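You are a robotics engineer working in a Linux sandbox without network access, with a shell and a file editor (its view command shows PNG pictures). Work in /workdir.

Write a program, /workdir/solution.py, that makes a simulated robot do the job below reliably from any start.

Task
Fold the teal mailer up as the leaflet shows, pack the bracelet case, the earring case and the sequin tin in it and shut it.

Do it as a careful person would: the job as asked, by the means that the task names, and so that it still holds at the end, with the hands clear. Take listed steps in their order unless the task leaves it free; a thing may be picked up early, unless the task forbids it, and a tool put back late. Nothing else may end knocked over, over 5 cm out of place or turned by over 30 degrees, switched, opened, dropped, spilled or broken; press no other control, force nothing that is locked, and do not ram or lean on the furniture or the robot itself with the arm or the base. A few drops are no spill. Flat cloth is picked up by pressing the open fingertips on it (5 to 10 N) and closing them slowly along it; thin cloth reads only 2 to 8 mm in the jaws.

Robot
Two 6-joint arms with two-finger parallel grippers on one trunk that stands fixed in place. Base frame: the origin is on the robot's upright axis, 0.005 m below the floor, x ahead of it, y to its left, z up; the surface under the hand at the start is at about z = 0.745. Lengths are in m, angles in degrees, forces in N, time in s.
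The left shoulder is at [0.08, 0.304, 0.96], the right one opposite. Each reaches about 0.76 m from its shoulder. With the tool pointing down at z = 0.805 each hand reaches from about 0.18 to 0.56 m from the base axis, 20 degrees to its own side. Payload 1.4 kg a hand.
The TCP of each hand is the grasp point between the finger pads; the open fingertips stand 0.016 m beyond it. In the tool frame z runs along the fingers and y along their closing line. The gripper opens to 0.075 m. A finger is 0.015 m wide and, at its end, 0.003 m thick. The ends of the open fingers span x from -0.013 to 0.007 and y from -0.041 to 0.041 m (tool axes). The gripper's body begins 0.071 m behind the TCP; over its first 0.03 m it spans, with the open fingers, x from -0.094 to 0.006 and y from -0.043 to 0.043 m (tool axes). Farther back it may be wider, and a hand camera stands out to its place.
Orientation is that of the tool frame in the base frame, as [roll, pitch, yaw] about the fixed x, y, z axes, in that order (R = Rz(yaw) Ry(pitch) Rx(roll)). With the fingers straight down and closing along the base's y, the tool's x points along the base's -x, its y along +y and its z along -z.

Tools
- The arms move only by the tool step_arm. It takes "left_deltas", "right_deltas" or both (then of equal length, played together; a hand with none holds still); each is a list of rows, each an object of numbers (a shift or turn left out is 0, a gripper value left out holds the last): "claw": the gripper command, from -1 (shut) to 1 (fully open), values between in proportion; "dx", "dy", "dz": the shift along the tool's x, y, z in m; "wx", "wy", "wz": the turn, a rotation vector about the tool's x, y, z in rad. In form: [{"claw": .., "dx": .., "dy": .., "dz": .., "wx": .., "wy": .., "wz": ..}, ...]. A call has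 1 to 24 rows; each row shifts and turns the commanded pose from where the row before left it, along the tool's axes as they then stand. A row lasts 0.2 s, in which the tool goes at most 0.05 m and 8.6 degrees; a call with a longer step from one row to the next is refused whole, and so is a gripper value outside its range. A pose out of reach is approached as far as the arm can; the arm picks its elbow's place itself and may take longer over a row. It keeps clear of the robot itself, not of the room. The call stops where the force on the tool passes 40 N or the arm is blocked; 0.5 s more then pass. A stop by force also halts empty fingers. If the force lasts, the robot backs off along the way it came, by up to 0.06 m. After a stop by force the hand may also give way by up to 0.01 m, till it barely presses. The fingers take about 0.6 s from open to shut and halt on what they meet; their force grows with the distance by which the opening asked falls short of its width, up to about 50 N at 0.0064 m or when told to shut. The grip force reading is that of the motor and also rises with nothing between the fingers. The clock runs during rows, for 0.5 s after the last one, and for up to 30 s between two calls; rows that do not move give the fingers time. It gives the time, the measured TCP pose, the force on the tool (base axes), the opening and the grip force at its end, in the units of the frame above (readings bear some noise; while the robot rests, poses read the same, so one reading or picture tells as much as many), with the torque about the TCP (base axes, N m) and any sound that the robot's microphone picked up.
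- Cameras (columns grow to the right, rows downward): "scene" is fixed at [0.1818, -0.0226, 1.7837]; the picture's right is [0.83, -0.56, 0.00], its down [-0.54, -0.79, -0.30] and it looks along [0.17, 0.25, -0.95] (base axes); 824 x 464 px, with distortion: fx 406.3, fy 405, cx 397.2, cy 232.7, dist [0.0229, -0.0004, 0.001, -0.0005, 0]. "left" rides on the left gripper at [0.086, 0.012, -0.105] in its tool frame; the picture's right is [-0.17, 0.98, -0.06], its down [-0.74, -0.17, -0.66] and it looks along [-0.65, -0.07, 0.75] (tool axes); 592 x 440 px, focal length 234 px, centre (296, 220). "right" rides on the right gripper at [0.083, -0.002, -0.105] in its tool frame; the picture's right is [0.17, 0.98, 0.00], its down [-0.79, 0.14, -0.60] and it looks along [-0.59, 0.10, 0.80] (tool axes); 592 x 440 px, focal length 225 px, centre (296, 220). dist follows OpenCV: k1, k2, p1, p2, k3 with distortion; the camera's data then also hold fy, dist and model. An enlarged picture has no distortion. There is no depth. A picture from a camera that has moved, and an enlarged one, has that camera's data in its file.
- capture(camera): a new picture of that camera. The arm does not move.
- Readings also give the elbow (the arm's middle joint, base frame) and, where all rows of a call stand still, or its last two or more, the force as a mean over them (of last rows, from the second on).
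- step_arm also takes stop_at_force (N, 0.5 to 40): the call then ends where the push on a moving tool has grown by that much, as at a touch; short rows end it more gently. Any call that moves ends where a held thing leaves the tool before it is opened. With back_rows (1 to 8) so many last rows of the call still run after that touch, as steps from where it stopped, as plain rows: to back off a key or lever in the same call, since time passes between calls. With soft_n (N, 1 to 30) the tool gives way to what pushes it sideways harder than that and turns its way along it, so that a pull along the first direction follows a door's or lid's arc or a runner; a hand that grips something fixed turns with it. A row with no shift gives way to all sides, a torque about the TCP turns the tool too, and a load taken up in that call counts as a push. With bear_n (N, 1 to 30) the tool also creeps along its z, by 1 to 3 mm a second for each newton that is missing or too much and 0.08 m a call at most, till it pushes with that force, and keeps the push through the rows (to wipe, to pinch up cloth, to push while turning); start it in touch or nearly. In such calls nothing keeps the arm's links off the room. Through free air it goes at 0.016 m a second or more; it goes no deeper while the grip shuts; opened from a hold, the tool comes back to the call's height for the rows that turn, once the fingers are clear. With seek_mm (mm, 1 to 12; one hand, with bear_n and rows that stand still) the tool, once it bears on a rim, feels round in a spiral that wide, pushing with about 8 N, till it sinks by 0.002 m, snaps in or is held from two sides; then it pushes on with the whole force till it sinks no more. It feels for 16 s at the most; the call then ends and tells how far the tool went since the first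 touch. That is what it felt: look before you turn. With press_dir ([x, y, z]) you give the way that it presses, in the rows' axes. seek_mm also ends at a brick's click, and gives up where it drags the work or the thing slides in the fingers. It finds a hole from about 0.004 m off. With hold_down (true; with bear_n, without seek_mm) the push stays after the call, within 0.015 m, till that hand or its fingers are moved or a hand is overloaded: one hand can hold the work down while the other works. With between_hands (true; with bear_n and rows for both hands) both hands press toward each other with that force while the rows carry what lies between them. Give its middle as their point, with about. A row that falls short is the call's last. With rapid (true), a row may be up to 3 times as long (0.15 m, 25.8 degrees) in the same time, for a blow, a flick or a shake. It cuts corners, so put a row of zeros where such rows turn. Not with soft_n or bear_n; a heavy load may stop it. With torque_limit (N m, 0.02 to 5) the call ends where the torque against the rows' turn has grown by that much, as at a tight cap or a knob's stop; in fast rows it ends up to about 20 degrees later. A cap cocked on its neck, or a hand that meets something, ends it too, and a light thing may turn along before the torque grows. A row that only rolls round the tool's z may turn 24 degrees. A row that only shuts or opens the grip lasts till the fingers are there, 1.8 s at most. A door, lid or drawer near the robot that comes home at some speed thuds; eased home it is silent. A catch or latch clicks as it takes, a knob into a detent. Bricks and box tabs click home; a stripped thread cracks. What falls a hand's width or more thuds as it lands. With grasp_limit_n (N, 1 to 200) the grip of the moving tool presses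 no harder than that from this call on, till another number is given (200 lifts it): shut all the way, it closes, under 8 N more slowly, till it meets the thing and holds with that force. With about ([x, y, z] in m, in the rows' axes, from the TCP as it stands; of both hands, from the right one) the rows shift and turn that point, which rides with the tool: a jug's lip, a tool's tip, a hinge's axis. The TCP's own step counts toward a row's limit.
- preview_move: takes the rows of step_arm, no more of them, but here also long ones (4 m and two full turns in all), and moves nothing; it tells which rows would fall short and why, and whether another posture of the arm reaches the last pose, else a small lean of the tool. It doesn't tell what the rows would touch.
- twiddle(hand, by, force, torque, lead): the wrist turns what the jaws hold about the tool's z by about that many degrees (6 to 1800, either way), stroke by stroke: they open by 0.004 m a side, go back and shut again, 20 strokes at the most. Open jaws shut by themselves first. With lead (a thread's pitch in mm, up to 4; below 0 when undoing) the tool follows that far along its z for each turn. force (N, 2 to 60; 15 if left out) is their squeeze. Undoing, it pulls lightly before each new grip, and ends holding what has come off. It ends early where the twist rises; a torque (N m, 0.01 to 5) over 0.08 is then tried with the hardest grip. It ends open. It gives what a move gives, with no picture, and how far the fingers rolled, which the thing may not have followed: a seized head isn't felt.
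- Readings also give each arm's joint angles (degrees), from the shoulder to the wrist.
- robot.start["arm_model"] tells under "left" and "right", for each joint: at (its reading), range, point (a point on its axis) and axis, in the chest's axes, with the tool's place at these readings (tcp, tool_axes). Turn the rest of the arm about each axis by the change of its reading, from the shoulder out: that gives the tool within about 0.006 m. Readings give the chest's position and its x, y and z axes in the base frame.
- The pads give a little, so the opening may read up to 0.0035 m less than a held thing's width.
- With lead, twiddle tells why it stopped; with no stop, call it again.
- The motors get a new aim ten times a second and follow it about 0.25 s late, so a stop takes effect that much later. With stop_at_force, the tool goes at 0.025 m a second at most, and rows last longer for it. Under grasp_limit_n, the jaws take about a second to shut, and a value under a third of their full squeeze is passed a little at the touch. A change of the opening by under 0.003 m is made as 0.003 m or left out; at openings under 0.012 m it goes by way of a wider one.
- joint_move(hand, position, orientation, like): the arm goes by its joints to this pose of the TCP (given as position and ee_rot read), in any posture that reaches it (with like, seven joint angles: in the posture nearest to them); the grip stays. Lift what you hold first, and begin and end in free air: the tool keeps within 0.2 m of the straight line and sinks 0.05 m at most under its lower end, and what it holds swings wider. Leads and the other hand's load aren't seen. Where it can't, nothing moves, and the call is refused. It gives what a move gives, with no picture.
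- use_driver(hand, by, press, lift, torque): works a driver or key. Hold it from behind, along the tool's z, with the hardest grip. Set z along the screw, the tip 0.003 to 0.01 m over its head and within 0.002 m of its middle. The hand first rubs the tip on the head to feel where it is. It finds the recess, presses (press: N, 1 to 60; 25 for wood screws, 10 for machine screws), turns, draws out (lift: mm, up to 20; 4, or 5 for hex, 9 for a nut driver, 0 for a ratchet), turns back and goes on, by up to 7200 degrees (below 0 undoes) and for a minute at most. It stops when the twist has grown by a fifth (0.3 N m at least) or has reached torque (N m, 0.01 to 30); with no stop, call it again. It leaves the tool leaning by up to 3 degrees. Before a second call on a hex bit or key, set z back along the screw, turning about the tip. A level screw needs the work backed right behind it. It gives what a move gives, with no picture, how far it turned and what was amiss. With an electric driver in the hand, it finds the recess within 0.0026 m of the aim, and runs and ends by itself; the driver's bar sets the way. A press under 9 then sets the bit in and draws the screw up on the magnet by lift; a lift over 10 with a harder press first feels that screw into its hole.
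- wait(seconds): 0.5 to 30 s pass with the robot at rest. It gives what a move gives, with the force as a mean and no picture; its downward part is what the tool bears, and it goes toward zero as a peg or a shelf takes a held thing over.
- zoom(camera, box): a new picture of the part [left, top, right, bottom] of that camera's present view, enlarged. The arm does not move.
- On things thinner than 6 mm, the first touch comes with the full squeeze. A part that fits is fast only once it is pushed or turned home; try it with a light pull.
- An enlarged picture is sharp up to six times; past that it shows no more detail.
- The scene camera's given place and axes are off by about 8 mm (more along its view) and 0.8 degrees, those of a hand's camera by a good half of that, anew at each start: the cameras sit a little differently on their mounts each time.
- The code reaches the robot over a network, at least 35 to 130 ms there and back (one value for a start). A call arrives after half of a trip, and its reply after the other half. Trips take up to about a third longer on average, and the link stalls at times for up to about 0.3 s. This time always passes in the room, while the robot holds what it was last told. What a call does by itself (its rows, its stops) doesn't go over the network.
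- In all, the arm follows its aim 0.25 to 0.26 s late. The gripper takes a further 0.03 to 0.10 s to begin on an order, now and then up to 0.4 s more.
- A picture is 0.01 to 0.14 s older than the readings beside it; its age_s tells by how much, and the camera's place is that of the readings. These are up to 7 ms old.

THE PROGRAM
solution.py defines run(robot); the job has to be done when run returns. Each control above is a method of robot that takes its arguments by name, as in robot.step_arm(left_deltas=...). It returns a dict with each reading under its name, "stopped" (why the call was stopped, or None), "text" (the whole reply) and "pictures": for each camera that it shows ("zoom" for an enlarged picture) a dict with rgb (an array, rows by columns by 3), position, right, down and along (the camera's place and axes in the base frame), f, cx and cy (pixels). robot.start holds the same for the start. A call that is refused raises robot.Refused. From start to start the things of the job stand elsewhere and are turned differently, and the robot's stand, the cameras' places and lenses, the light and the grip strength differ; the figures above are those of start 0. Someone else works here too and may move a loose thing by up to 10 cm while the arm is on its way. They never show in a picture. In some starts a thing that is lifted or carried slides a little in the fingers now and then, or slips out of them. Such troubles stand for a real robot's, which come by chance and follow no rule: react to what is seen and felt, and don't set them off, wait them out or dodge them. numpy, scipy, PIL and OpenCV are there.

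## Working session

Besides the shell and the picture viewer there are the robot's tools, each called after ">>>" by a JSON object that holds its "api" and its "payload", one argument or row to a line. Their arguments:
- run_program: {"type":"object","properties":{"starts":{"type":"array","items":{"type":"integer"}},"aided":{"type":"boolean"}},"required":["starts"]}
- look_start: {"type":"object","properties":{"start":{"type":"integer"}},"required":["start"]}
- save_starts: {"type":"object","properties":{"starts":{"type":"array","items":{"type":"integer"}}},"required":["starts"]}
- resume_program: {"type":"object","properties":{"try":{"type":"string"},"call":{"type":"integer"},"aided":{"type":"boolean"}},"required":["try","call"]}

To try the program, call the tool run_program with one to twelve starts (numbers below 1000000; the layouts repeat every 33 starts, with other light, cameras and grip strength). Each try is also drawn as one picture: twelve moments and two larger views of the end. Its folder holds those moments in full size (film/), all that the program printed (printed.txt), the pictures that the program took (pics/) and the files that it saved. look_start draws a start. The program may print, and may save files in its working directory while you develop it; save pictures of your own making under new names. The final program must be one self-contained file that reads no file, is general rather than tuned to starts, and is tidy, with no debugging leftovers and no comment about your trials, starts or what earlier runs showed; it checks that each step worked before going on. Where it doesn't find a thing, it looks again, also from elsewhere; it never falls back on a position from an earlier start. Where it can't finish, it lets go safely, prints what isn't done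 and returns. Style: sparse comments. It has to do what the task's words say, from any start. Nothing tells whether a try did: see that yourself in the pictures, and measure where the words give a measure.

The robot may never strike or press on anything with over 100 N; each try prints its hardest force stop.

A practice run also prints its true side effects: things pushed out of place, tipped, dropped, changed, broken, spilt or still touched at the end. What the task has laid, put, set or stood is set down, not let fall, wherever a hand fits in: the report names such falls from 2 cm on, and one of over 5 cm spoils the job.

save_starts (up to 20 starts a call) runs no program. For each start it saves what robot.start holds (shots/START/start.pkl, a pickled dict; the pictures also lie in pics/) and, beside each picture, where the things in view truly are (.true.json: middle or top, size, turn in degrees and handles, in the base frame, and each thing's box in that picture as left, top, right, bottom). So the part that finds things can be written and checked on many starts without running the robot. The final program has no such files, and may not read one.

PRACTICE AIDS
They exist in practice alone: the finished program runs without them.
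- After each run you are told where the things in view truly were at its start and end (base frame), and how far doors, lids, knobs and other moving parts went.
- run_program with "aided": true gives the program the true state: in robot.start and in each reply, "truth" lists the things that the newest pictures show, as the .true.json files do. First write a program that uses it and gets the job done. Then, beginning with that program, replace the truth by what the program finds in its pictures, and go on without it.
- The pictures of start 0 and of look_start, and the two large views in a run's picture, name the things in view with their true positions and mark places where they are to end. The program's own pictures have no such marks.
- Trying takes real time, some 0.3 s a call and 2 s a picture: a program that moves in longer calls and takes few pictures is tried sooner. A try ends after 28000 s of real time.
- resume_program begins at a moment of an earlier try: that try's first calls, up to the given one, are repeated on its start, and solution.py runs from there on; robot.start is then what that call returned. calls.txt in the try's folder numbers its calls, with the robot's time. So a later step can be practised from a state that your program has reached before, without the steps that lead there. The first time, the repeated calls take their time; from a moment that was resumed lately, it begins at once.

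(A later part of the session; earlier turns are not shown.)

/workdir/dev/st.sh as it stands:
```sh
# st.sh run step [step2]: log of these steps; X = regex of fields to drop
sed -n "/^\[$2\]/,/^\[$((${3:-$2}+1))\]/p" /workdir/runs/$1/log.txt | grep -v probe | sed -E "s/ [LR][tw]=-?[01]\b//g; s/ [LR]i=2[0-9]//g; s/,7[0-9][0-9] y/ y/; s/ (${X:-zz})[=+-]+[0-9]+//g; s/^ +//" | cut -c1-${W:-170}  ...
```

```bash
cd /workdir && sed -n 420,864p src/e_job.py
```

```text
        self.play(self.path(arm).unload().jaws(20).back(50), grasp_limit_n=200)
        self.expect(5, back=86)

    def on_top(self, outer, top, reach=0):
        return frame(turn(Y, 90 - outer - top) @ self.stance, self.spot("top", 159 + reach, -14, outer=outer, top=top))

    def raise_side(self, arm):
        begin = self.angle("outer")
        reach, least = np.interp(self.bend, [12, 28], [54, 42]), np.clip(begin + self.bend, 50, 104)
        slack = (62 - reach) * sin(max(50 - self.bend, 0))
        around = self.on_inner(begin, self.bend, least, reach, slack / 2 - 2)
        held = self.on_inner(begin + 8, least - begin - 8, least, reach)
        self.travel(arm, placed(self.axes, backed(around, 50)), 24)
        self.steer(self.path(arm).line(backed(around, 28), 12), within=1.5, tries=3)
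        self.steer(self.path(arm).line(around, 7))
        self.clamp(self.path(arm).stay(gap=slack + 2).line(held, rows=5, gap=0), 20)
        for outer in np.linspace(begin + 18, 97, 8):
            slope = max(np.interp(outer, [8, 40, 97], [50, 75, 104]), least)
            self.follow(arm, [self.on_inner(outer, slope - outer, slope, reach)])
        path = self.path(arm)
        for outer in (85, 70, 55, 45):
            path.line(self.on_inner(outer, 15, outer + 15, reach), relax=True)
        self.play(path.stay(2, gap=28), grasp_limit_n=200)
        self.expect(10, outer=43, inner=15)
        self.look(arm)

    def crease_top(self, arm):
        """Clamp the inner wall together with the narrow top, so that only the top's outer crease can bend."""
        begin = self.angle("outer"), self.bend - 5
        self.steer(self.path(arm).line(self.on_top(*begin, 13), 8), within=2)
        self.steer(self.path(arm).line(self.on_top(*begin), 4), within=1, tries=3)
        self.clamp(self.path(arm), 200)
        self.follow(arm, [self.on_top(*angles) for angles in np.linspace(begin, (10, 106), 7)[1:]])
        path = self.path(arm)
        for angles in np.linspace((10, 106), (50, 55), 5)[1:]:
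            path.line(self.on_top(*angles), rows=2, relax=True)
        self.play(path.stay(2, gap=24).line(self.on_top(50, 55, 90)).shift(40))
        self.expect(10, outer=45, top=55, inner=10)

    def on_side(self, lean, height):
        return frame(turn(Y, -lean) @ self.stance, (95.5, -18, height))

    def lock_side(self, arm, holder):
        pose, gap = self.astride(self.angle("outer") - 6, 95, 7)
        self.travel(arm, placed(self.axes, backed(pose, 75)), gap + 6)
        self.look(arm)
        begin = self.angle("outer")
        pose, gap = self.astride(begin - 6, 95, 7)
        self.steer(self.path(arm).line(backed(pose, 55)).line(backed(pose, 25), 12))
        self.play(self.path(arm).line(pose, 7))
        for outer in np.linspace(begin + 8, 90, 4):
            pose, gap = self.astride(outer, 90, np.interp(outer, [begin, 90], [9, 18]))
            self.follow(arm, [pose], gap=gap)
        path = self.path(arm)
        for bend in (105, 120, 135, 150, 160, 170, 180):
            pose, gap = self.astride(90, bend, np.interp(bend, [90, 150, 180], [18, -6, 0]))
            path.line(pose, rows=2, gap=gap - 2, force=-3 * sin(bend) * Z)
        self.play(path.stay(3, gap=0), grasp_limit_n=35)
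        path = self.path(holder).unload().stay(3, gap=max(holder.gap, 35))
        self.play(path.shift(z=105 - path.pose[2, 3]))
        self.expect(12, outer=90, top=76, inner=103)
        self.park(holder)
        if not self.clicked:
            self.play(self.path(arm).stay(2, gap=15, relax=True).line(self.on_side(0, 48), rows=4).stay(2))
            self.play(self.path(arm).jaws(0))
        for lean in (6, 12, 18, 24):
            if not self.clicked:
                self.play(self.path(arm).line(self.on_side(lean, 47), rows=4, force=-12 * Z).stay(2))
        # Jaws that squeeze without leaning would lever the tabs out again, so they open first.
        self.play(self.path(arm).stay(gap=13).stay(gap=17).stay(gap=21).stay(gap=28).stay(3, gap=48))
        path = self.path(arm).unload(2)
        self.play(path.shift(z=95 - path.pose[2, 3], step=14), grasp_limit_n=200)
        self.doubt[:3] = 12, 12, 5
        self.expect(1, **LOCKED)

    def seat_side(self, side):
        """Press on a locked wall's top, so that its tabs go all the way home."""
        def pose(camera, tilt, height):
            return frame(turn(X, tilt) @ attitude(camera), (92.5, -8, height))

        def plan(arm, *stance):
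            return {arm: [pose(*stance, 64), pose(*stance, 120)]}

        arm, *stance = self.station(plan, [(0, side, *way) for way in product(self.arms.values(), (0, 180), (10, 20))])
        self.approach((arm, pose(*stance, 110), NARROW))
        self.steer(self.path(arm).line(pose(*stance, 78), 10))
        self.press_on(arm, pose(*stance, 64), 19)
        missed = apart(arm.tip(), arm.tip(arm.goal))[0] > 12
        self.lift_off(arm, 45)
        self.fix(**LOCKED | dict(top=87, inner=92.5))
        self.look(arm)
        if not missed:
            self.seated.add(side)

    def locked(self, side):
        return side in self.latched and self.angles[side + " outer"] > 80

    def seek(self, name):
        """Look for a thing from above, and then with the hands' cameras from several places."""
        self.stand_clear()
        whole = self.scene_view()
        self.note_board([whole])
        near = self.things.get(name, self.board)[:3, 3]
        if self.note_thing(name, [self.scene_view(near + 170 * COMPASS)]) or self.note_thing(name, [whole]):
            return
        for x, y in sorted(product((330, 470), range(-300, 401, 175)), key=lambda place: length(place - near[:2])):
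            arm = self.left if y > 0 else self.right
            point = np.array([x, y, self.box[2, 3] + 200])
            self.park(self.other(arm))
            with suppress(Trouble):
                self.travel(arm, frame(turn(Z, arm.bearing(point)) @ attitude(180, -15), point))
                if self.note_thing(name, [self.hand_view(arm)]):
                    return
        raise Trouble(f"the {name} is not in sight")

    def lies_inside(self, name):
        return np.all(np.abs(carry(invert(self.box), self.things[name][:3, 3])[:2]) < [90, 60])

    def grasp(self, arm, name):
        """The best way to grip a thing where it lies: its cost, the pose in the thing's axes, and the lean."""
        _, width, period, _ = THINGS[name]
        span = SLOTS[name][-1]
        yaws, leans = (values.ravel() for values in np.meshgrid(range(0, 360, period), range(-40, 41, 4)))
        grips = frame(turn(Z, yaws) @ turn(Y, leans) @ attitude(0), np.outer(2.5 + 7 * np.abs(sin(leans)), Z))
        poses = self.things[name] @ grips
        near = [carry(pose, rim(other)) for other, pose in self.things.items() if other != name]
        tall = self.room.fixed[self.room.fixed[:, 2] > self.box[2, 3] + 15]
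        obstacles = cKDTree(np.vstack([*near, tall, carry(self.box, skin(self.angles))]))
        room = clearance(obstacles, arm.balls(arm.inverse(poses), width + SPARE), RADII).min(-1)
        cost = (lack(arm.ease(poses), 3) + lack(arm.ease(moved(poses, z=70)), 3) / 20 + lack(room, 8) / 2
                + (leans - np.clip(leans, *span)) ** 2 / 20 + np.abs(leans - 15) / 50)
        # Each new attempt favours another side.
        best = np.argmin(cost + bool(self.failed) * cos(heading(poses[:, :2, 0].T) - 140 * len(self.failed)))
        return cost[best], grips[best], leans[best]

    def slot(self, name, lean):
        """The hand's pose when a thing, gripped at that lean, touches the mailer's floor."""
        long, width, *_ = THINGS[name]
        u, v, camera, tilt, span = SLOTS[name]
        slant = abs(lean - np.clip(lean, *span))
        height = 4.5 + width / 2 * sin(tilt) + min(long / 2 * sin(slant), 8)
        return frame(turn(X, tilt) @ turn(Z, camera) @ attitude(0, np.clip(lean, *span)), (u, v, height))

    def pack(self, name):
        """Put a thing in its place. The hand that packs the first thing packs them all."""
        def plan(arm):
            slot = self.slot(name, self.grasp(arm, name)[2])
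            return {arm: [slot, moved(slot, z=60)]}

        def cost(arm):
            return sum(self.grasp(arm, thing)[0] for thing in self.things) if not self.packed else 0

        self.seek(name)
        if not self.lies_inside(name):
            arms = [self.packer] if self.packer and self.packed else self.arms.values()
            least = min(map(cost, arms))
            self.packer, = self.station(plan, [(cost(arm) - least, arm.name, arm) for arm in arms])
            self.bring(self.packer, name)
            self.look(self.packer)
            self.stand_clear(self.packer)
            area = np.vstack([pose[:3, 3] + 170 * COMPASS for pose in (self.box, self.things[name])])
            if self.note_thing(name, [self.scene_view(area)]) and not self.lies_inside(name):
                raise Trouble(f"the {name} is not in the mailer")
        self.packed.add(name)
        del self.things[name]
        self.room.set_out(self.board, self.things)

    def bring(self, arm, name):
        pose, lean = self.pick_up(arm, name)
        slot = self.slot(name, lean)
        try:
            self.play(Path(arm).line(moved(pose, z=70), 12))
            self.travel(arm, placed(self.axes, moved(slot, y=-6, z=85)), bulk=25)
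            self.confirm(arm)
            self.check_grip(arm, name)
            self.set_down(arm, name, placed(self.axes, moved(slot, y=-6)), placed(self.axes, slot))
        except Trouble:
            if arm.gap == 0:
                self.check_grip(arm, name)
                self.play(Path(arm).shift(z=max(0, pose[2, 3] + 85 - arm.tip()[2, 3])))
                self.travel(arm, moved(pose, z=70), bulk=25)
                self.set_down(arm, name, pose, pose)
            raise

    def pick_up(self, arm, name):
        """Grip a thing, feeling with the fingertips whether it lies on the board or on the table."""
        self.park(self.other(arm))
        self.travel(arm, moved(self.things[name] @ self.grasp(arm, name)[1], z=70), THINGS[name][1] + SPARE)
        if not self.note_thing(name, [self.hand_view(arm)]):
            raise Trouble(f"the {name} is not in sight")
        _, grip, lean = self.grasp(arm, name)
        pose = self.things[name] @ grip
        self.travel(arm, moved(pose, z=60))
        self.steer(Path(arm).line(moved(pose, z=25), 12), within=1.5, tries=3)
        view = self.hand_view(arm)

        def over_thing(support):
            if not self.note_thing(name, [view], support) or length((self.things[name] - pose)[:2, 3]) > 15:
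                raise Trouble(f"the {name} has moved")
            return frame(pose[:3, :3], carry(self.things[name], grip[:3, 3]))

        pose = over_thing(BOARD)
        self.play(Path(arm).line(moved(pose, z=20)).line(moved(pose, z=-BOARD - 3), 4).stay(3, force=-3 * Z))
        above = (arm.tip() - pose)[2, 3]
        if above > 7:
            raise Trouble(f"the fingers do not get round the {name}")
        pose = over_thing(np.clip(BOARD + above + 2.5, -2, BOARD + 4))
        self.steer(Path(arm).line(pose, rows=3, force=0 * Z), within=2)
        self.play(Path(arm).jaws(0).stay(2), grasp_limit_n=12)
        self.check_grip(arm, name)
        return pose, lean

    def check_grip(self, arm, name):
        if abs(self.opening(arm) - THINGS[name][1]) > 6:
            raise Trouble(f"the {name} is not in the jaws")

    def set_down(self, arm, name, landing, end):
        self.steer(Path(arm).line(moved(landing, z=70)), within=1.5)
        self.steer(Path(arm).line(moved(landing, z=20), 10), within=1.5)
        self.play(Path(arm).line(landing, 4).line(end, 3).stay(2))
        self.play(Path(arm).jaws(THINGS[name][1] + 8))
        self.play(Path(arm).back(14, step=5).shift(z=75, step=12), grasp_limit_n=200)

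    def on_wing(self, angle):
        """The pose in which the jaws hold a wing by its faces; they close askew on a flat one."""
        tilt = self.angle("back") + self.angle("lid") - 90
        return frame(turn(X, tilt) @ turn(Z, -max(angle, 24)) @ attitude(0, 50), self.spot("wing", 123, 196, wing=angle))

    def astride_wing(self, angle, outside=0):
        """The pose and opening with one finger on a wing and one behind the lid."""
        outside += np.interp(angle, [0, 90, 160], [9, 5.5, 2.7])
        lid = self.angle("lid") + np.interp(angle, [40, 65, 100], [0, 5, 2])
        gap = 40 * sin(angle) - outside * cos(angle) + HALF_CARD + np.interp(angle, [30, 80, 105, 135], [0, 12, 12, 0])
        gap = max(gap, NARROW)
        stance = turn(X, lid + np.interp(angle, [20, 70], [16, 3])) @ attitude(180, 42)
        return straddle(self.spot("wing", 127.3, 179.5, outside, wing=angle, lid=lid), stance, gap, Y), gap

    def fold_wing(self, side):
        """Turn a wing forward and pinch it onto the lid, while the other hand holds the front wall."""
        arm = self.arms[side]
        holder = self.other(arm)

        def plan(way):
            grips = [backed(self.on_wing(0), 50), self.on_wing(0), self.on_wing(80)]
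            return {arm: grips + [self.beside_wing(40), *(self.astride_wing(angle)[0] for angle in (40, 110, 178))],
                    holder: self.front_keys(*way)}

        way, = self.station(plan, [(0, side, way) for way in FRONT_HOLDS])
        flat = self.angle("wing") < 30
        first = backed(self.on_wing(self.angle("wing")), 50) if flat else self.beside_wing(self.angle("wing"))
        self.approach((arm, first, 40), (holder, self.over_front(*way), 32))
        self.take_front(holder, *way)
        self.play(self.path(holder).stay(3, force=-16 * Z))
        if flat:
            self.turn_wing(arm)
        self.pinch_wing(arm)
        self.leave_front(holder, *way)
        self.look(arm, unsure=["wing"])

    def turn_wing(self, arm):
        self.steer(self.path(arm).line(self.on_wing(self.angle("wing")), 10))
        self.clamp(self.path(arm).stay(gap=16).line(self.on_wing(24), rows=4, gap=0), 20)
        self.follow(arm, map(self.on_wing, (42, 60, 78)))
        path = self.path(arm).line(self.on_wing(60), rows=4, relax=True).line(self.on_wing(40), rows=4)
        self.play(path.jaws(24).back(50), grasp_limit_n=200)
        self.expect(10, wing=38)

    def beside_wing(self, angle):
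        return moved(self.astride_wing(angle, 14)[0], x=30)

    def pinch_wing(self, arm):
        gap = self.astride_wing(self.angle("wing"), 14)[1]
        self.travel(arm, placed(self.axes, self.beside_wing(self.angle("wing"))), gap)
        self.look(arm)
        begin = self.angle("wing")
        pose, gap = self.astride_wing(begin, 14)
        self.steer(self.path(arm).line(pose, 12, gap=gap))
        for angles in np.split(np.linspace(begin, 178, 13)[1:], 6):
            path = self.path(arm)
            for angle in angles:
                pose, gap = self.astride_wing(angle)
                path.line(pose, gap=gap, force=-1.5 * (sin(angle) * X + max(0, cos(angle)) * Y))
            self.steer(path, tries=1, grasp_limit_n=30)
        path = self.path(arm).jaws(0).stay(2)
        for angle in np.linspace(178, 70, 12)[1:]:
            pose, gap = self.astride_wing(angle)
            path.line(pose, rows=2, gap=gap, relax=True)
        self.play(path.shift(50))
        self.play(self.path(arm).shift(0, -60, 20), grasp_limit_n=200)
        self.expect(10, wing=92)

    def fold_tuck(self):
        """Tip the tuck flap forward in the throat of the open jaws. It stays springy, which holds the lid shut."""
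        def throat(angle, above=0, ahead=0):
            begin = min(self.angle("tuck"), 50)
            lid, lean = np.interp(angle, [begin, 70], [self.angle("lid"), -10]), np.interp(angle, [begin, 60], [8, 21])
            point = self.spot("tuck", 45, 300, tuck=angle, lid=lid) - (2 + ahead) * Y
            return backed(straddle(point, turn(X, lean) @ attitude(0), OPEN, Y), above - 87)

        def plan(arm):
            over = throat(20, 38, 25)
            return {arm: [moved(over, x=150), over, throat(115), throat(50, 97)]}

        arm, = self.station(plan, [(0, side, arm) for side, arm in self.arms.items()])
        self.approach((arm, moved(throat(self.angle("tuck"), 38, 25), x=150), OPEN))
        begin = self.angle("tuck")
        self.steer(self.path(arm).line(throat(begin, 38, 25)).line(throat(begin, 10, 3), 10))
        path = self.path(arm)
        for angle in np.linspace(begin + 20, 118, 7):
            path.line(throat(angle), rows=4, force=(0, 0.5, -4))
        for angle in np.linspace(118, 50, 8)[1:]:
            path.line(throat(angle), rows=2, relax=True)
        self.play(path.line(throat(50, 97)))
        self.expect(12, tuck=52)
        self.look(arm)

    def astride_tuck(self, lid, tuck=TUCKED, outside=0, behind=0):
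        """The pose and opening with one finger on the tuck flap and one behind the lid."""
        point = self.spot("tuck", 20, 289, 1.5 + outside, tuck=tuck, lid=lid)
        hinge = self.spot("lid", 20, 243.9, HALF_CARD, lid=lid) - point
        lean = turn(X, np.interp(lid + tuck, [85, 112, 125, 145, 168, 188], [18, 8, 8, 18, 18, 38]))
        _, jaws, up = lean.T
        normal = turn(X, self.angle("back") + lid) @ Z
        gap = behind + max(hinge @ jaws, hinge @ normal / (jaws @ normal) if hinge @ up > 0 else 0)
        return straddle(point, lean @ attitude(0), min(gap, OPEN), Y), min(gap, OPEN)

    def on_lid(self, lid, lean, gap):
        """The pose with the rear fingertip on the lid."""
        return straddle(self.spot("lid", 20, 200, HALF_CARD, lid=lid), turn(X, lean) @ attitude(0), gap, -Y)

    def shut(self):
        """Swing the lid down with the tuck flap pinched in, let the flap out behind the front wall, and press."""
        inside = self.angle("lid") > 60 and self.angle("tuck") > 80

        def entry():
            if inside:
                return moved(self.on_lid(self.angle("lid"), 0, 68), z=40), 68
            return self.astride_tuck(self.angle("lid"), self.angle("tuck"), 18, 14)

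        def plan(arm):
            swing = [self.astride_tuck(lid)[0] for lid in (0, 40, 70)]
            return {arm: [entry()[0], *swing, self.on_lid(90, 0, 68), BEHIND_LID]}

        arm, = self.station(plan, [(0, side, arm) for side, arm in self.arms.items()])
        self.approach((arm, *entry()))
        pose, gap = entry()
        self.steer(self.path(arm).line(pose, gap=gap), within=1.5)
        if not inside:
            self.tuck_in(arm)
        self.play(self.path(arm).line(self.on_lid(90, 0, 68), rows=8).stay(4, force=-9 * Z).stay(2))
        self.play(self.path(arm).unload().back(12, rows=8).shift(z=80))
        self.expect(10, lid=89, tuck=88)
        self.travel(arm, placed(self.axes, BEHIND_LID), NARROW)
        self.look(arm, unsure=["lid", "tuck"])

    def tuck_in(self, arm):
        def go(lid, tuck=TUCKED, behind=0, tries=1):
            pose, gap = self.astride_tuck(lid, tuck, 0, behind)
            if self.steer(self.path(arm).line(pose, rows=3, gap=gap, force=-3 * Z), 2.5, tries, gain=0.5) > 16 > lid / 2:
                raise Trouble("a finger is caught on the lid's crease")
            return gap

        begin = self.angle("lid"), self.angle("tuck")
        pinched = np.clip(50, begin[0], begin[0] + 10)
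        for angles in np.linspace(begin, (pinched, TUCKED), 5)[1:-1]:
            go(*angles, behind=14)
        go(pinched, behind=12, tries=3)
        for lid in np.linspace(pinched, 70, 8):
            gap = go(lid)
        path = self.path(arm)
        for lid, lean, gap in ((70, 30, gap), (70, 22, gap), (71, 14, gap + 4), (73, 7, gap + 10), (76, 0, 68)):
            path.line(self.on_lid(lid, lean, gap), rows=3, gap=gap)
        self.play(path)

    def steps(self):
        """Each step's name, its work, the test that it is done, and the hinges that it turns."""
        def folding(name, hinge, angle, work, *arguments):
            return name, partial(work, *arguments), lambda: self.angles[hinge] >= angle, [hinge]

        yield "find the mailer", self.survey, lambda: self.surveyed, []
        yield "free the blank", self.free_blank, lambda: self.room_to_board() >= 8 and self.board_shift() < 20, []
        yield ("start the front wall", partial(self.lift_flap, "right", "front", (-35, 35), 52),
               lambda: self.towable, ["front"])
        for side in SIGN:
            yield folding(f"start the {side} wall", side + " inner", 14, self.lift_flap, side, "inner", (0,), 52)
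        yield folding("start the tuck flap", "tuck", 14, self.lift_flap, "right", "tuck", (-25, 25), 38, SIDEWAYS)
        yield folding("raise the back wall", "back", 80, self.raise_back)
        yield folding("raise the front wall", "front", 80, self.raise_front)
        for side, end in product(("right", "left"), ("back", "front")):
            yield folding(f"turn the {side} {end} ear in", f"{side} {end} ear", 70, self.fold_ear, side, end)
        for side in ("right", "left"):
            yield f"lock the {side} wall", partial(self.fold_side, side), partial(self.locked, side), [side + " outer"]
        for side in ("right", "left"):
            yield f"press the {side} wall home", partial(self.seat_side, side), lambda side=side: side in self.seated, []
        for name in THINGS:
            yield f"pack the {name}", partial(self.pack, name), lambda name=name: name in self.packed, []
        for side in ("right", "left"):
            yield folding(f"fold the {side} wing", side + " wing", 84, self.fold_wing, side)
        yield folding("fold the tuck flap", "tuck", 42, self.fold_tuck)
        yield folding("shut the lid", "lid", 85, self.shut)

    def let_go(self):
        """Open the jaws a little, draw the hands back and park them."""
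        for arm in self.arms.values():
            with suppress(Trouble):
                gap = np.clip(self.opening(arm) + 12, arm.gap, OPEN)
                self.play(Path(arm).unload().jaws(gap), grasp_limit_n=200)
                if length((arm.tip() - self.rest(arm))[:3, 3]) > 50:
                    self.play(Path(arm).back(25, step=8).shift(z=50))
        for arm in self.arms.values():
            with suppress(Trouble):
                self.park(arm)

    def recover(self, hinges):
        self.let_go()
        if self.surveyed:
            self.doubt = np.maximum(self.doubt, 2.5 * self.drift)
            with suppress(Trouble):
                self.look(unsure=hinges, around=130)
            with suppress(Trouble):
                if hinges:
                    self.inspect([*dict.fromkeys(hinges + ["front"] * (not self.latched))])
            if self.things:
                self.note_board([self.scene_view()])

    def attempt(self, name, work, done, hinges):
        self.failed = []
        while len(self.failed) < 8 and not done():
            try:
                work()
            except (Trouble, ValueError) as trouble:
                print(f"While trying to {name}: {trouble}.")
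                self.recover(hinges)
            self.failed.append(self.chosen)
        return done()


def run(robot):
    job = Job(robot)
    steps = list(job.steps())
    while steps and job.attempt(*steps[0]):
        steps.pop(0)
    job.let_go()
    left = ", ".join(name for name, *_ in steps)
    print(f"Not done: {left}." if steps else "The mailer is packed and shut.")
```

```bash
cd /workdir && python3 dev/s.py 121 | sed -E 's/( ?lean[0-9]+)+/ lean/g' | cut -c1-400; cat runs/121_start30/log.txt | head -40 | cut -c1-250
```

```text
121_start27: [2]15 25 [3]23 [4]16 [5]> > 16 [6]> lean 88 [7]> 86 [8]> 83 [9]83 [10]83 [11]81 [12]clk 82 [13]> clk (stopped in row 2 (left hand): the force) !stopped in row 2 (left hand): force on tool passed@lock_side<fold_side! [14]90 [15]90 [16][ 0 30 10 ] [17][ 29 -21 10 ] [18]> !sequin tin is not in sight@pick_up<bring! [-31 -17 10 ] [19]> 95 [20]93 [21]60 [22]DONE #746 t=1438 real=2420 91 

121_start28: [2]> > 20 29 [3]> 24 [4]23 [5]> > > 19 [6]> lean 89 [7]> 48 84 [8]> (stopped in row 5 (right hand): the forc) !stopped in row 5 (right hand): force on tool passe@push_back_ear! 82 [9]> 82 [10]> 82 [11]81 [12]> clk 80 [13]> clk 85 [14]89 [15]90 [16][-5 29 10 ] [17][ 29 -18 10 ] [18]> [-31 -21 10 ] [19]> !jaws missed card@turn_wing<fold_wing! !jaws missed card@turn_wing<fold_wing! !jaws

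121_start29: [2]23 [3]> 23 [4]> 24 [5]> 17 [6]> lean 88 [7]> 89 [8]> 82 [9]> 82 [10]> 82 [11]83 [12]> clk 79 [13]> clk 85 [14]89 [15]89 [16][ 3 31 10 ] [17][ 30 -17 10 ] [18]> [-34 -17 11 ] [19]> 94 [20]94 [21]54 [22]DONE #744 t=1417 real=2423 91 

121_start30: [0]!hand cameras do not see mailer well enough@sight<calibrate! !hand cameras do not see mailer well enough@sight<calibrate! !hand cameras do not see mailer well enough@sight<calibrate! !hand cameras do not see mailer well enough@sight<calibrate! !hand cameras do not see mailer well enough@sight<calibrate! !hand cameras do not see mailer well enough@sight<calibrate! !hand cameras do n

121_start31: [2]3 8 19 26 [3]22 [4]24 > !an arm fell short@leave_front<tow! [5]> 16 [6] lean 79 > > lean 83 [7]> 87 [8]> 82 [9]81 [10]81 [11]80 [12]clk 79 [13]> clk 84 [14]88 [15]89 [16][-3 29 10 ] [17][ 32 -23 10 ] [18]> [-30 -20 10 ] [19]> 93 [20]> 94 [21]50 [22]DONE #807 t=1503 real=2527 91 

121_start32: [2]17 24 [3]> 23 [4]> 23 [5]> 17 [6]> lean 87 [7]> 84 [8]> 84 [9]81 [10]> 83 [11]83 [12]clk 79 [13]clk 76 [14]89 [15]89 [16][ 2 32 10 ] [17][ 32 -19 10 ] [18]> [-33 -21 10 ] [19]93 [20]93 [21]56 [22]DONE #716 t=1364 real=2306 91 

121_start34: [2]> 19 27 [3]22 [4]23 [5]> > > 19 [6]> lean 89 [7]> 87 [8]> 84 [9]> 84 [10]83 [11]82 [12]> clk (stopped in row 2 (right hand): the forc) !stopped in row 2 (right hand): force on tool passe@lock_side<fold_side! [13]> clk 83 [14]89 [15]89 [16][-3 30 10 ] [17][ 31 -18 10 ] [18]> [-33 -18 10 ] [19]> 94 [20]> 93 [21]59 [22]DONE #812 t=1570 real=2612 91 

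121_start37: [2]13 !stopped in row 16 (left hand): force on tool passe@lift_flap! 26 [3]23 [4]> 23 [5]> 17 [6]> lean 90 [7]> 37 > 90 [8]> 84 [9]> > > > > 84 [10]> 83 [11]> 82 [12]> > clk 82 [13]> clk 83 [14]89 [15]90 [16]!bracelet case has moved@over_thing<pick_up! [-2 31 10 ] [17][-29 -30 10 ] [18][ 33 -24 10 ] [19]> > > 94 [20]> 93 [21]58 [22]83 83 84 84 84 84 84 STOPPED at 22 shut the lid 84 

121_start44: [2]21 [3]25 [4]25 [5]> 17 [6]> (stopped in row 2 (left hand): the force) !stopped in row 2 (left hand): force on tool passed@raise_back! lean 90 [7]> 90 [8]> 82 [9]> 81 [10]> 83 [11]> 83 [12]> clk 77 [13]> clk 81 [14]89 [15]89 [16][ 2 33 10] [17][ 32 -18 10] [18]> [-31 -21 10 ] [19]> 94 [20]> 93 [21]56 [22]DONE #776 t=1427 real=2406 91 

121_start49: [2]> 16 25 [3]> 20 [4]> 22 [5]> 15 24 [6]> lean 87 [7]> 86 [8]> 83 [9]82 [10]81 [11]82 [12]clk 78 [13]!jaws missed card@raise_side<fold_side! clk 81 [14]87 [15]90 [16][ 3 29 10 ] [17][ 33 -19 10 ] [18]> [-32 -21 10 ] [19]> 95 [20]> 94 [21]51 [22]DONE #795 t=1516 real=2555 91 

121_start53: [2]> > 17 23 [3]25 [4]24 [5]> > 18 [6]> lean 92 [7]> 87 [8]> 84 [9]> 82 [10]84 [11]82 [12]> clk 84 [13]> clk 84 [14]90 [15]89 [16][-3 31 10 ] [17][ 27 -19 10 ] [18]> !sequin tin has moved@over_thing<pick_up! [-34 -18 10 ] [19]> 94 [20]94 [21]61 [22]DONE #779 t=1437 real=2426 91 

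121_start57: [2]16 25 [3]> 21 [4]> 24 [5]> 15 [6]> lean 91 [7]> 88 [8]> 84 [9]!right hand cannot reach [359.0, 56.0, 809.0]@solve<line! !right hand cannot reach [359.0, 55.0, 809.0]@solve<line! > 81 [10]> 84 [11]83 [12]clk 81 [13]> clk 80 [14]88 [15]89 [16][-5 31 10] [17][ 32 -20 10 ] [18]> [-35 -17 10 ] [19]> 93 [20]93 [21]> 54 [22]DONE #808 t=1509 real=2519 91 

[0] find the mailer #2 t=2 real=0
  TROUBLE Trouble('the hand cameras do not see the mailer well enough') sight:92<calibrate:109<calibrate:44<survey:53<survey:37
  TROUBLE Trouble('the hand cameras do not see the mailer well enough') sight:92<calibrate:109<calibrate:44<survey:53<survey:37
  TROUBLE Trouble('the hand cameras do not see the mailer well enough') sight:92<calibrate:109<calibrate:44<survey:53<survey:37
  TROUBLE Trouble('the hand cameras do not see the mailer well enough') sight:92<calibrate:109<calibrate:44<survey:53<survey:37
  TROUBLE Trouble('the hand cameras do not see the mailer well enough') sight:92<calibrate:109<calibrate:44<survey:53<survey:37
  TROUBLE Trouble('the hand cameras do not see the mailer well enough') sight:92<calibrate:109<calibrate:44<survey:53<survey:37
  TROUBLE Trouble('the hand cameras do not see the mailer well enough') sight:92<calibrate:109<calibrate:44<survey:53<survey:37
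  TROUBLE Trouble('the hand cameras do not see the mailer well enough') sight:92<calibrate:109<calibrate:44<survey:53<survey:37
STOPPED at 0 find the mailer
```

```bash
cd /workdir && X='[LR][bf]e|[LR][ito]' N=40 bash dev/st.sh 121_start37 17 | cut -c1-250; ls runs/121_start37 runs/121_start37/film; cat runs/121_start37/printed.txt | tail -20 | cut -c1-250
```

```text
[17] pack the earring case #730 t=1410 real=2265
thing sequin tin [ 2.  -0.7  4.5]
thing earring case [-1.5  0.8  0.5]
thing earring case [-0.3 -0.3 -0.3]
station 1 l l
thing earring case [-12.7  -5.6  -0.7]
thing earring case [-4.4 -1.5  0.3]
thing earring case [-4.5  0.   0.3]
#748 414,246 y-91 B=89 F=89 L=-13 |692,0.92 e-0,-1,1
#757 420,246 y-91 B=89 F=89 L=-13 |685,0.92 e1,-1,0
thing earring case [-2.5 -0.9  0.6]
earring case [-29.5 -30.5  10. ] tilt 0
[18] pack the sequin tin #759 t=1453 real=2318
runs/121_start37:
calls.pkl
calls.txt
ck00.pkl
ck01.pkl
ck02.pkl
ck03.pkl
ck04.pkl
ck05.pkl
ck06.pkl
ck07.pkl
ck08.pkl
ck09.pkl
ck10.pkl
ck11.pkl
ck12.pkl
ck13.pkl
ck14.pkl
ck15.pkl
ck16.pkl
ck17.pkl
ck18.pkl
ck19.pkl
ck20.pkl
ck21.pkl
ck22.pkl
film
film.png
joints.txt
log.txt
look_0033.pkl
look_0044.pkl
look_0047.pkl
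look_0061.pkl
look_0065.pkl
look_0069.pkl
look_0079.pkl
look_0082.pkl
look_0092.pkl
look_0095.pkl
look_0104.pkl
look_0107.pkl
look_0118.pkl
look_0121.pkl
look_0130.pkl
look_0133.pkl
look_0144.pkl
look_0148.pkl
look_0157.pkl
look_0163.pkl
look_0186.pkl
look_0212.pkl
look_0215.pkl
look_0224.pkl
look_0231.pkl
look_0254.pkl
look_0258.pkl
look_0267.pkl
look_0274.pkl
look_0300.pkl
look_0303.pkl
look_0312.pkl
look_0318.pkl
look_0340.pkl
look_0343.pkl
look_0351.pkl
look_0354.pkl
look_0362.pkl
look_0365.pkl
look_0373.pkl
look_0376.pkl
look_0384.pkl
look_0387.pkl
look_0396.pkl
look_0403.pkl
look_0420.pkl
look_0424.pkl
look_0433.pkl
look_0439.pkl
look_0462.pkl
look_0466.pkl
look_0474.pkl
look_0480.pkl
look_0496.pkl
look_0499.pkl
look_0508.pkl
look_0511.pkl
look_0519.pkl
look_0526.pkl
look_0552.pkl
look_0567.pkl
look_0587.pkl
look_0591.pkl
look_0600.pkl
look_0605.pkl
look_0630.pkl
look_0645.pkl
look_0663.pkl
look_0667.pkl
look_0673.pkl
look_0676.pkl
look_0682.pkl
look_0699.pkl
look_0719.pkl
look_0727.pkl
look_0748.pkl
look_0757.pkl
look_0776.pkl
look_0785.pkl
look_0790.pkl
look_0798.pkl
look_0801.pkl
look_0809.pkl
look_0812.pkl
look_0820.pkl
look_0827.pkl
look_0843.pkl
look_0859.pkl
look_0863.pkl
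look_0871.pkl
look_0876.pkl
look_0891.pkl
look_0906.pkl
look_0909.pkl
look_0914.pkl
look_0917.pkl
look_0939.pkl
look_0942.pkl
look_0950.pkl
look_0953.pkl
look_0961.pkl
look_0964.pkl
look_0972.pkl
look_0975.pkl
look_0983.pkl
look_0986.pkl
look_0994.pkl
look_0997.pkl
look_1005.pkl
look_1008.pkl
look_1016.pkl
pics
printed.txt
solution.py
survey_0030.pkl
thing_0066.pkl
thing_0684.pkl
thing_0685.pkl
thing_0688.pkl
thing_0693.pkl
thing_0700.pkl
thing_0701.pkl
thing_0702.pkl
thing_0705.pkl
thing_0710.pkl
thing_0711.pkl
thing_0730.pkl
thing_0731.pkl
thing_0732.pkl
thing_0735.pkl
thing_0740.pkl
thing_0741.pkl
thing_0759.pkl
thing_0760.pkl
thing_0761.pkl
thing_0764.pkl
thing_0769.pkl
thing_0770.pkl
thing_0787.pkl
trace.txt

runs/121_start37/film:
00_0s.png
01_52s.png
02_110s.png
03_219s.png
04_351s.png
05_604s.png
06_747s.png
07_1035s.png
08_1279s.png
09_1531s.png
10_1789s.png
11_1987s.png
While trying to start the front wall: stopped in row 16 (left hand): the force on the tool passed its limit at 40 N (the readings are from after the stop); the commanded pose is now the measured one.
While trying to pack the bracelet case: the bracelet case has moved.
```

```bash
cd /workdir && cat src/d_plan.py
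```

```text
# ---------------------------------------------------------------- watching

TABLE = 745
HOME = (410, 110, -90)
FLAT = np.r_[15, 15, 3, np.full(len(HINGES), 0.01)]
DRIFT = np.r_[8, 8, 3, np.full(len(HINGES), 4.0)]
# The angles at which a side's outer wall, top and inner wall come to rest on their way to being locked.
WALL_STATES = [(0, 0, 22), (42, 0, 18), (40, 45, 16), (45, 45, 42), (51, 45, 68), (89.7, 77, 102.3)]


class Watcher(Body):
    """What the robot knows of the mailer, the things and the room.

    Work on one side of the mailer is described in axes in which that side is the right one.
    """

    def __init__(self, robot):
        super().__init__(robot)
        self.scene = robot.start["pictures"]["scene"]
        self.greys = {name: grey_of(picture) for name, picture in robot.start["pictures"].items()}
        self.scene_error = np.eye(4)
        self.box, self.board, self.room = level(*HOME, TABLE), None, None
        self.angles, self.doubt, self.drift = dict.fromkeys(HINGES, 0.0), FLAT.copy(), DRIFT.copy()
        self.things, self.side, self.right_limit, self.towable = {}, "right", -300, False

    @property
    def mirror(self):
        return np.diag([SIGN[self.side], 1.0, 1, 1])

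    @property
    def axes(self):
        return self.box @ self.mirror

    def part(self, name):
        return name if name in PANELS else f"{self.side} {name.replace('_', ' ')}"

    def angle(self, name):
        return self.angles[self.part(name)]

    def spot(self, name, u, v, outside=0.0, **angles):
        """Where a point of the blank, so far off its outer face, gets to with these hinge angles."""
        poses = fold(self.angles | {self.part(hinge): angle for hinge, angle in angles.items()})
        return carry(self.mirror @ poses[NAMES.index(self.part(name))] @ self.mirror, [u, v, -outside])

    def expect(self, doubt, **angles):
        for name, angle in angles.items():
            self.angles[self.part(name)] = angle
            self.doubt[3 + HINGES.index(self.part(name))] = doubt

    def fix(self, **angles):
        """Note creases that can no longer move."""
        self.expect(0.1, **angles)
        self.drift[[3 + HINGES.index(self.part(name)) for name in angles]] = 0.1

    def robot_balls(self, margin):
        return np.vstack([MOUNTS] + [np.c_[arm.balls(arm.q, self.opening(arm)), RADII + margin]
                                     for arm in self.arms.values()])

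    def hand_view(self, arm, doubt=(0.5, 0.15)):
        picture = self.robot.capture(camera=arm.name)["pictures"][arm.name]
        return View(picture, arm.tip() @ arm.eye, doubt, self.greys[arm.name], self.robot_balls(2))

    def scene_view(self, points=None, doubt=(2, 0.15)):
        """A picture from the scene camera, enlarged round the points if any are given."""
        if points is None:
            picture = self.robot.capture(camera="scene")["pictures"]["scene"]
        else:
            pixels = project(self.scene, carry(invert(self.scene_error @ camera_pose(self.scene)), points))
            size = np.array(self.scene["rgb"].shape[1::-1])
            box = np.r_[np.clip(pixels.min(0) - 25, 0, size - 80), np.clip(pixels.max(0) + 25, 80, size)]
            picture = self.robot.zoom(camera="scene", box=box.astype(int).tolist())["pictures"]["zoom"]
        return View(picture, self.scene_error @ camera_pose(picture), doubt, self.greys["scene"],
                    self.robot_balls(4 + doubt[0]))

    def look(self, *arms, unsure=(), around=0):
        """Find the mailer's pose and folds anew, trusting the first hand's camera the most.

        For hinges that may stand at any angle, the hands first get out of the scene camera's way.
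        """
        views = [self.hand_view(arm, doubt) for arm, doubt in zip(arms, [(0.5, 0.15), (1.5, 0.4)])]
        if unsure:
            self.stand_clear(*arms)
        area = carry(self.box, skin(self.angles))[:, None] + around * COMPASS[::3]
        views.append(self.scene_view(area.reshape(-1, 3)))
        fit = self.explain(views, unsure, 90 if around else 40)
        if fit.share < 0.45:
            raise Trouble("the mailer is not where it was")
        self.box, self.angles, self.doubt = fit.box, fit.angles, fit.doubt
        self.towable |= self.angles["front"] > 20.5
        return fit

    def explain(self, views, unsure, span):
        """The best fit, trying other places for the mailer and other angles for hinges that look wrong."""
        doubt = np.hypot(self.doubt, self.drift)
        best = Fit(views, self.box, self.angles, doubt)
        rough = find_mailer(views[-1], self.box, self.angles, place_of(self.box)[2] + np.arange(-span, span + 1, 5))
        if rough is not None and np.any(apart(rough, best.box) > [8, 5]):
            best = max(best, Fit(views, rough, self.angles, doubt), key=lambda fit: fit.score)
        # The tuck flap is mostly seen edge on, and may then look wrong at any angle.
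        steady = (self.drift[3:] < 1) | (np.array([*self.angles.values()]) < 12) | np.isin(HINGES, "tuck")
        urge = np.where(np.isin(HINGES, [*map(self.part, unsure)]), 1000.0, -1000 * steady)
        for _ in range(len(unsure) + 2):
            index = np.argmax(best.suspicion + urge)
            if best.suspicion[index] + urge[index] < 12:
                break
            hinge, reluctance = HINGES[index], 0.04 if urge[index] > 0 else 14 / doubt[3 + index] ** 2
            urge[index] = -1000
            states = [[angle] for angle in range(-15, 111, 25) if abs(angle - best.angles[hinge]) > 10]
            if hinge.endswith("outer"):
                states = WALL_STATES
            doubt[3 + index:3 + index + len(states[0])] = 10
            rivals = [Fit(views, best.box, best.angles | dict(zip(HINGES[index:], state)), doubt) for state in states]
            best = max(best, *rivals,
                       key=lambda fit: fit.score - reluctance * abs(fit.angles[hinge] - self.angles[hinge]))
        return best


# ---------------------------------------------------------------- planning

HAND = slice(2 * len(FINGER) + len(PALM))
LINKS = slice(HAND.stop, None)
HAUL, NEVER = 4, 1e4
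STRIDES = 0.2 * length(np.moveaxis(np.indices((3, 3, 3)) - 1, 0, -1) * [0.5, 1, 1])


def lack(room, wanted):
    return np.maximum(wanted - room, 0) ** 2


def clearance(tree, points, radii=0):
    return np.minimum(tree.query(points, distance_upper_bound=100)[0], 100) - radii


def spacing(balls, others):
    """The free room round each ball of one arm up to the other arm."""
    return (length(balls[..., None, :] - others[..., None, :, :]) - RADII).min(-1) - RADII


class Planner(Watcher):
    """Free ways for the arms, and places for the mailer at which they can work on it."""

    def __init__(self, robot):
        super().__init__(robot)
        self.chance = np.random.default_rng(0)
        self.chosen, self.failed = None, []

    def path(self, arm):
        return Path(arm, self.axes)

    def hazard(self, arm, postures, card, bulk):
        other = self.other(arm)
        balls = arm.balls(postures, max(arm.gap, 40))
        radii = RADII + bulk * (RADII == RADII[0])
        room = np.min([clearance(card, balls, radii), clearance(self.room.obstacles, balls, radii),
                       balls[..., 2] - radii - self.box[2, 3], balls[..., 1] - radii - self.right_limit + 100,
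                       spacing(balls, other.balls(other.goal, other.gap))], 0)
        return lack(room, 32).max(-1) + 10 * lack(arm.ease(arm.tip(postures)), 3)

    def travel(self, arm, pose, gap=None, bulk=0):
        """Take the hand to a pose in the base frame, round whatever is in the way."""
        end = arm.solve(pose)
        card = cKDTree(carry(self.box, skin(self.angles)))
        route = np.linspace(arm.goal, end, 4)
        lifted = [[arm.goal, *(arm.inverse(moved(stop, z=lift)) for stop in (arm.tip(arm.goal), pose)), end]
                  for lift in (40, 80, 130)]
        routes = np.array([route, *lifted])
        for spread in (25, 20, 15, 10, 6, 4, 0):
            routes[:, 1:3] = np.clip(routes[:, 1:3], *arm.limits.T)
            postures = np.linspace(routes[:, :-1], routes[:, 1:], 7, axis=2).reshape(len(routes), -1, 6)
            steps = length(np.diff(arm.balls(postures, OPEN), axis=1)).max(-1)
            hazard = self.hazard(arm, postures, card, bulk)
            route = routes[np.argmin((steps * (20 + hazard[:, 1:] + hazard[:, :-1])).sum(1))]
            if hazard[0].max() <= hazard[0, [0, -1]].max() + 1 and spread == 25:
                break
            scatter = self.chance.normal(size=(40, 4, 6)) * self.chance.random((40, 4, 1)) * [[0], [1], [1], [0]]
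            routes = np.array([route, *(route + spread * scatter)])
        self.play(Path(arm).swing(route[1]).swing(route[2], gap).swing(end))

    def rest(self, arm):
        point = np.array([290, 560 if arm is self.left else max(self.right_limit, -450), self.box[2, 3] + 235])
        return frame(attitude(arm.bearing(point) + 180), point)

    def park(self, arm):
        if apart(arm.tip(arm.goal), self.rest(arm))[0] > 20:
            self.travel(arm, self.rest(arm))

    def stand_clear(self, *first):
        for arm in dict.fromkeys([*first, self.left, self.right]):
            self.park(arm)

    def inspect(self, hinges):
        """Look from aside as well, since different angles can look alike from above."""
        index, ways = NAMES.index(self.part(hinges[0])), np.arange(180, 361, 15)
        aim = carry(fold(self.angles)[index], OUTLINES[index].mean(0))
        poses = self.box @ frame(turn(Z, ways), aim) @ frame(attitude(0, 30), (110, 0, 130))
        card = cKDTree(carry(self.box, skin(self.angles)))
        costs = {arm: self.hazard(arm, arm.inverse(poses), card, 0) - 50 * sin(ways) for arm in self.arms.values()}
        arm = min(costs, key=lambda arm: costs[arm].min())
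        self.travel(arm, poses[costs[arm].argmin()], NARROW)
        self.look(arm, unsure=hinges)

    def crowding(self, boxes):
        """What speaks against the mailer lying at these poses."""
        close = lack(clearance(self.room.obstacles, carry(boxes, skin(self.angles)[::2])), 20).sum(-1) / 25
        return close + lack(self.room.depth(carry(boxes, OUTLINES[0])), 5).max(-1) / 60

    def strain(self, plan, boxes):
        """How near to its limits a plan takes the arms. To press on the table, they aim nearer to the body."""
        eases = [arm.ease(boxes[..., None, :, :] @ poses, 22 * (poses[:, 2, 3:] < 3)).min(-1)
                 for arm, poses in plan.items()]
        return sum(lack(ease, 5) / 2 + lack(ease, 18) / 120 + 5 * lack(ease, -1) for ease in eases)

    def risk(self, plan, boxes):
        """How near a plan takes the arms to the table's edge, the room, the mailer and each other."""
        card, total, bodies = cKDTree(skin(self.angles)), 0, []
        for arm, poses in plan.items():
            tips = boxes[:, None] @ poses
            balls = arm.balls(arm.inverse(tips), 40)
            links = (balls[:, :, LINKS] - boxes[:, None, None, :3, 3]) @ boxes[:, None, :3, :3]
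            total += (lack(self.room.depth(tips[..., :3, 3]), 55) * (poses[:, 2, 3] < 3)).max(1) / 15
            total += lack(clearance(self.room.obstacles, balls, RADII), 15).max((1, 2)) / 8
            total += lack(clearance(card, links, RADII[LINKS]), 6).max((1, 2)) / 12
            bodies.append(balls)
        if len(bodies) == 2:
            worker, holder = bodies[0], bodies[1][:, :1]
            total += lack(np.minimum(spacing(worker, holder), spacing(holder, worker))[..., LINKS], 15).max((1, 2)) / 12
        return total

    def grips(self):
        """The ways to move the mailer, each with its plan, its cost, and whether it can turn it."""
        grips = []
        if self.angles["back"] < 40:
            ways = product(self.arms.values(), (-130, 0, 130), range(0, 360, 45))
            grips += [(partial(self.drag, arm, pose), {arm: np.array([pose, backed(pose, 50)])}, 3, False)
                      for arm, u, camera in ways for pose in [frame(attitude(camera), (u, 0, 2))]]
        if self.towable:
            ways = product(self.arms.values(), (-40, 40), (0, 180), (0, -12, 12, -24, 24))
            grips += [(partial(self.tow, arm, way), {arm: self.front_keys(*way)}, abs(way[2]) / 12, True)
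                      for arm, *way in ways]
        return grips

    def haulage(self, yaw):
        """Places for the mailer, the cost of getting to each, and a function that gives the first move there."""
        here, grips = place_of(self.box), self.grips()
        yaw = here[2] + wrap(yaw - here[2])
        spans = [at + step * np.arange(min((low - at) // step, -1), max((high - at) // step, 1) + 1) for at, step, low, high
                 in zip(here, (16, 36, 9), (290, -100, yaw - 70), (540, 440, yaw + 70))]
        places = np.stack(np.meshgrid(*spans, indexing="ij"), -1)
        boxes = level(*np.moveaxis(places, -1, 0), self.box[2, 3])
        strain = np.array([extra + self.strain(plan, boxes) + NEVER * (not turns) * (places[..., 2] != here[2])
                           for _, plan, extra, turns in grips])
        toll = (strain + self.crowding(boxes)) / 6 + np.maximum(strain - 12, 0)
        held, free = np.full(strain.shape, NEVER), NEVER * np.any(places != here, -1)
        for _ in range(36):
            held = np.minimum(grey_erosion(held, structure=-STRIDES[None]) + toll, free + strain + HAUL)
            free = np.minimum(free, held.min(0))

        def first_move(goal):
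            route = [np.unravel_index(length(places - goal).argmin(), free.shape)]
            grip = held.argmin(0)[route[0]]
            costs = np.pad(held[grip], 1, constant_values=np.inf)
            while held[grip][route[-1]] < (free + strain[grip] + HAUL)[route[-1]]:
                near = costs[tuple(slice(i, i + 3) for i in route[-1])] + STRIDES + NEVER * (STRIDES == 0)
                route.append(tuple(np.add(route[-1], np.unravel_index(near.argmin(), near.shape)) - 1))
            if free[route[-1]] > 0:
                return first_move(places[route[-1]])
            return partial(grips[grip][0], np.array([boxes[node] for node in route[::-1]]))

        return places[free > 0], free[free > 0], first_move

    def rate(self, plan, variants, home, places, fares=0):
        """The best pair of a place and a variant: its cost, the variant's index, and the place."""
        boxes = level(*places.T, self.box[2, 3])
        askew = np.abs(wrap(places[:, 2] - home[2]))
        away = (length(places[:, :2] - home[:2]) / 200) ** 2 + (askew / 40) ** 2 + lack(-askew, -55) / 10
        cost = fares + away + self.crowding(boxes)
        fair = np.argsort(cost)[:1500]
        choices = []
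        for index, (extra, self.side, *arguments) in enumerate(variants):
            poses = {arm: placed(self.mirror, np.array(keys)) for arm, keys in plan(*arguments).items()}
            total = extra + 2 * self.failed.count(index) + cost[fair] + self.strain(poses, boxes[fair])
            few = np.argsort(total)[:80]
            total = total[few] + self.risk(poses, boxes[fair[few]])
            choices.append((total.min(), index, places[fair[few[total.argmin()]]]))
        return min(choices)

    def station(self, plan, variants, home=HOME, moves=8):
        """Choose among the variants of a step, first moving the mailer where that helps.

        A variant is its cost, its side and the plan's arguments. The plan gives each arm's key poses.
        """
        for move in range(moves + 1):
            staying, self.chosen, _ = self.rate(plan, variants, home, place_of(self.box)[None])
            cost = worth = staying - 2 - move
            if worth > HAUL + 1 and move < moves:
                *ways, first_move = self.haulage(home[2])
                cost, _, place = self.rate(plan, variants, home, *ways)
            _, self.side, *arguments = variants[self.chosen]
            self.report(staying, cost, [first_move(place)] if cost < worth else [], arguments)
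            if cost >= worth:
                return arguments
            self.side = "right"
            first_move(place)()

    def report(self, *_):
        pass

    def approach(self, *aims):
        """Bring each hand to its pose and opening."""
        arms = [arm for arm, _, _ in aims]
        self.park(self.other(arms[0]))
        for arm, pose, gap in aims:
            self.travel(arm, placed(self.axes, pose), gap)
        self.confirm(*arms)

    def confirm(self, *arms):
        """See that the mailer still lies as it did."""
        before = self.box
        self.look(*arms)
        if np.any(apart(before, self.box) > [15, 8]):
            raise Trouble("the mailer has moved")

    def clamp(self, path, force):
        """Play a path, shut the jaws, and make sure that they hold card."""
        self.play(path.jaws(0), grasp_limit_n=force)
        if self.opening(path.arm) > 5:
            self.play(Path(path.arm).stay(5))
        if not 1 < self.opening(path.arm) < 8:
            raise Trouble("the jaws missed the card")

    def follow(self, arm, poses, **options):
        for pose in poses:
            self.steer(self.path(arm).line(pose, **{"rows": 2} | options), tries=1)

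    def press_on(self, arm, pose, force):
        self.play(self.path(arm).line(moved(pose, z=8), 10).line(pose, 3).stay().stay(4, force=-force * Z))

    def lift_off(self, arm, height=80):
        self.play(self.path(arm).unload().back(12, rows=2).shift(z=height))

    def drag(self, arm, pose, boxes, force=11):
        """Slide the flat blank under the open fingertips. They slip on it, and so have to go farther."""
        self.approach((arm, moved(pose, z=50), OPEN))
        self.press_on(arm, pose, force)
        farther = frame(origin=np.outer([0.15, 0.3, 0.45], (boxes[-1] - boxes[0])[:3, 3])) @ boxes[-1]
        route, path = [*boxes, *farther[arm.ease(farther @ pose) > 3]], Path(arm)
        for before, after in zip(route, route[1:]):
            path.line(after @ pose, 12, force=force * (0.5 * unit((after - before)[:3, 3]) - Z))
        self.play(path)
        self.play(Path(arm).line(arm.tip(), rows=3, force=-force * Z).shift(z=3, rows=3, relax=True).shift(z=60))
        self.box = boxes[-1]
        self.doubt[:3] = 15, 15, 8
        self.look(arm, around=40)

    @property
    def front_slope(self):
        """The angle at which the front wall is held. It would slide out of jaws that close much more askew."""
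        return min(self.angles["front"] + 32, 62) if self.angles["front"] < 62 else 90

    def on_front(self, u, camera, lean, angle=None):
        """The pose in which the jaws hold the front wall by its faces."""
        slope = self.front_slope
        reach = 41 if slope < 90 else 37
        point = turn(X, -(angle or slope)) @ [u, -reach, 0] - 61.5 * Y
        return frame(turn(X, 90 - slope) @ attitude(camera, lean), point)

    def over_front(self, *way):
        return backed(self.on_front(*way, self.angles["front"]), 50)

    def front_keys(self, *way):
        return np.array([self.on_front(*way), self.on_front(*way, self.angles["front"]), self.over_front(*way)])

    def around_front(self, *way):
        """The pose from which the jaws close on the front wall, and the room that it takes up between them."""
        wall, slope = self.angles["front"], self.front_slope
        slack = 22 * sin(slope - wall)
        return moved(self.on_front(*way, wall), 0, -sin(slope) * slack / 2, 1.5 - cos(slope) * slack / 2), slack

    def take_front(self, arm, *way):
        around, slack = self.around_front(*way)
        self.steer(self.path(arm).line(backed(around, 34), 12), within=1.5)
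        self.play(self.path(arm).line(around, 7))
        self.clamp(self.path(arm).stay(gap=slack + 3).line(self.on_front(*way), rows=5, gap=0), 30)

    def leave_front(self, arm, *way):
        path = self.path(arm).unload(2).line(self.around_front(*way)[0], rows=4, gap=32)
        self.play(path.stay().back(50), grasp_limit_n=200)

    def tow(self, arm, way, boxes):
        """Slide the mailer by its front wall."""
        self.approach((arm, self.over_front(*way), 32))
        self.take_front(arm, *way)
        held, path = moved(self.on_front(*way), z=1), Path(arm)
        for before, after in zip(boxes, boxes[1:]):
            path.line(after @ held, 12, rows=1 + int(apart(before, after)[1] / 4))
        # A wall that springs back far pushes the mailer away as the jaws open.
        beyond = boxes[-1] @ moved(held, y=-10)
        if self.front_slope < 90 and arm.ease(beyond) > 0:
            path.line(beyond)
        try:
            self.steer(path)
        finally:
            self.box = level(*place_of(arm.tip() @ invert(held)), self.box[2, 3])
            self.doubt[:3] = 12, 12, 6
        self.leave_front(arm, *way)
        self.look(arm)
```

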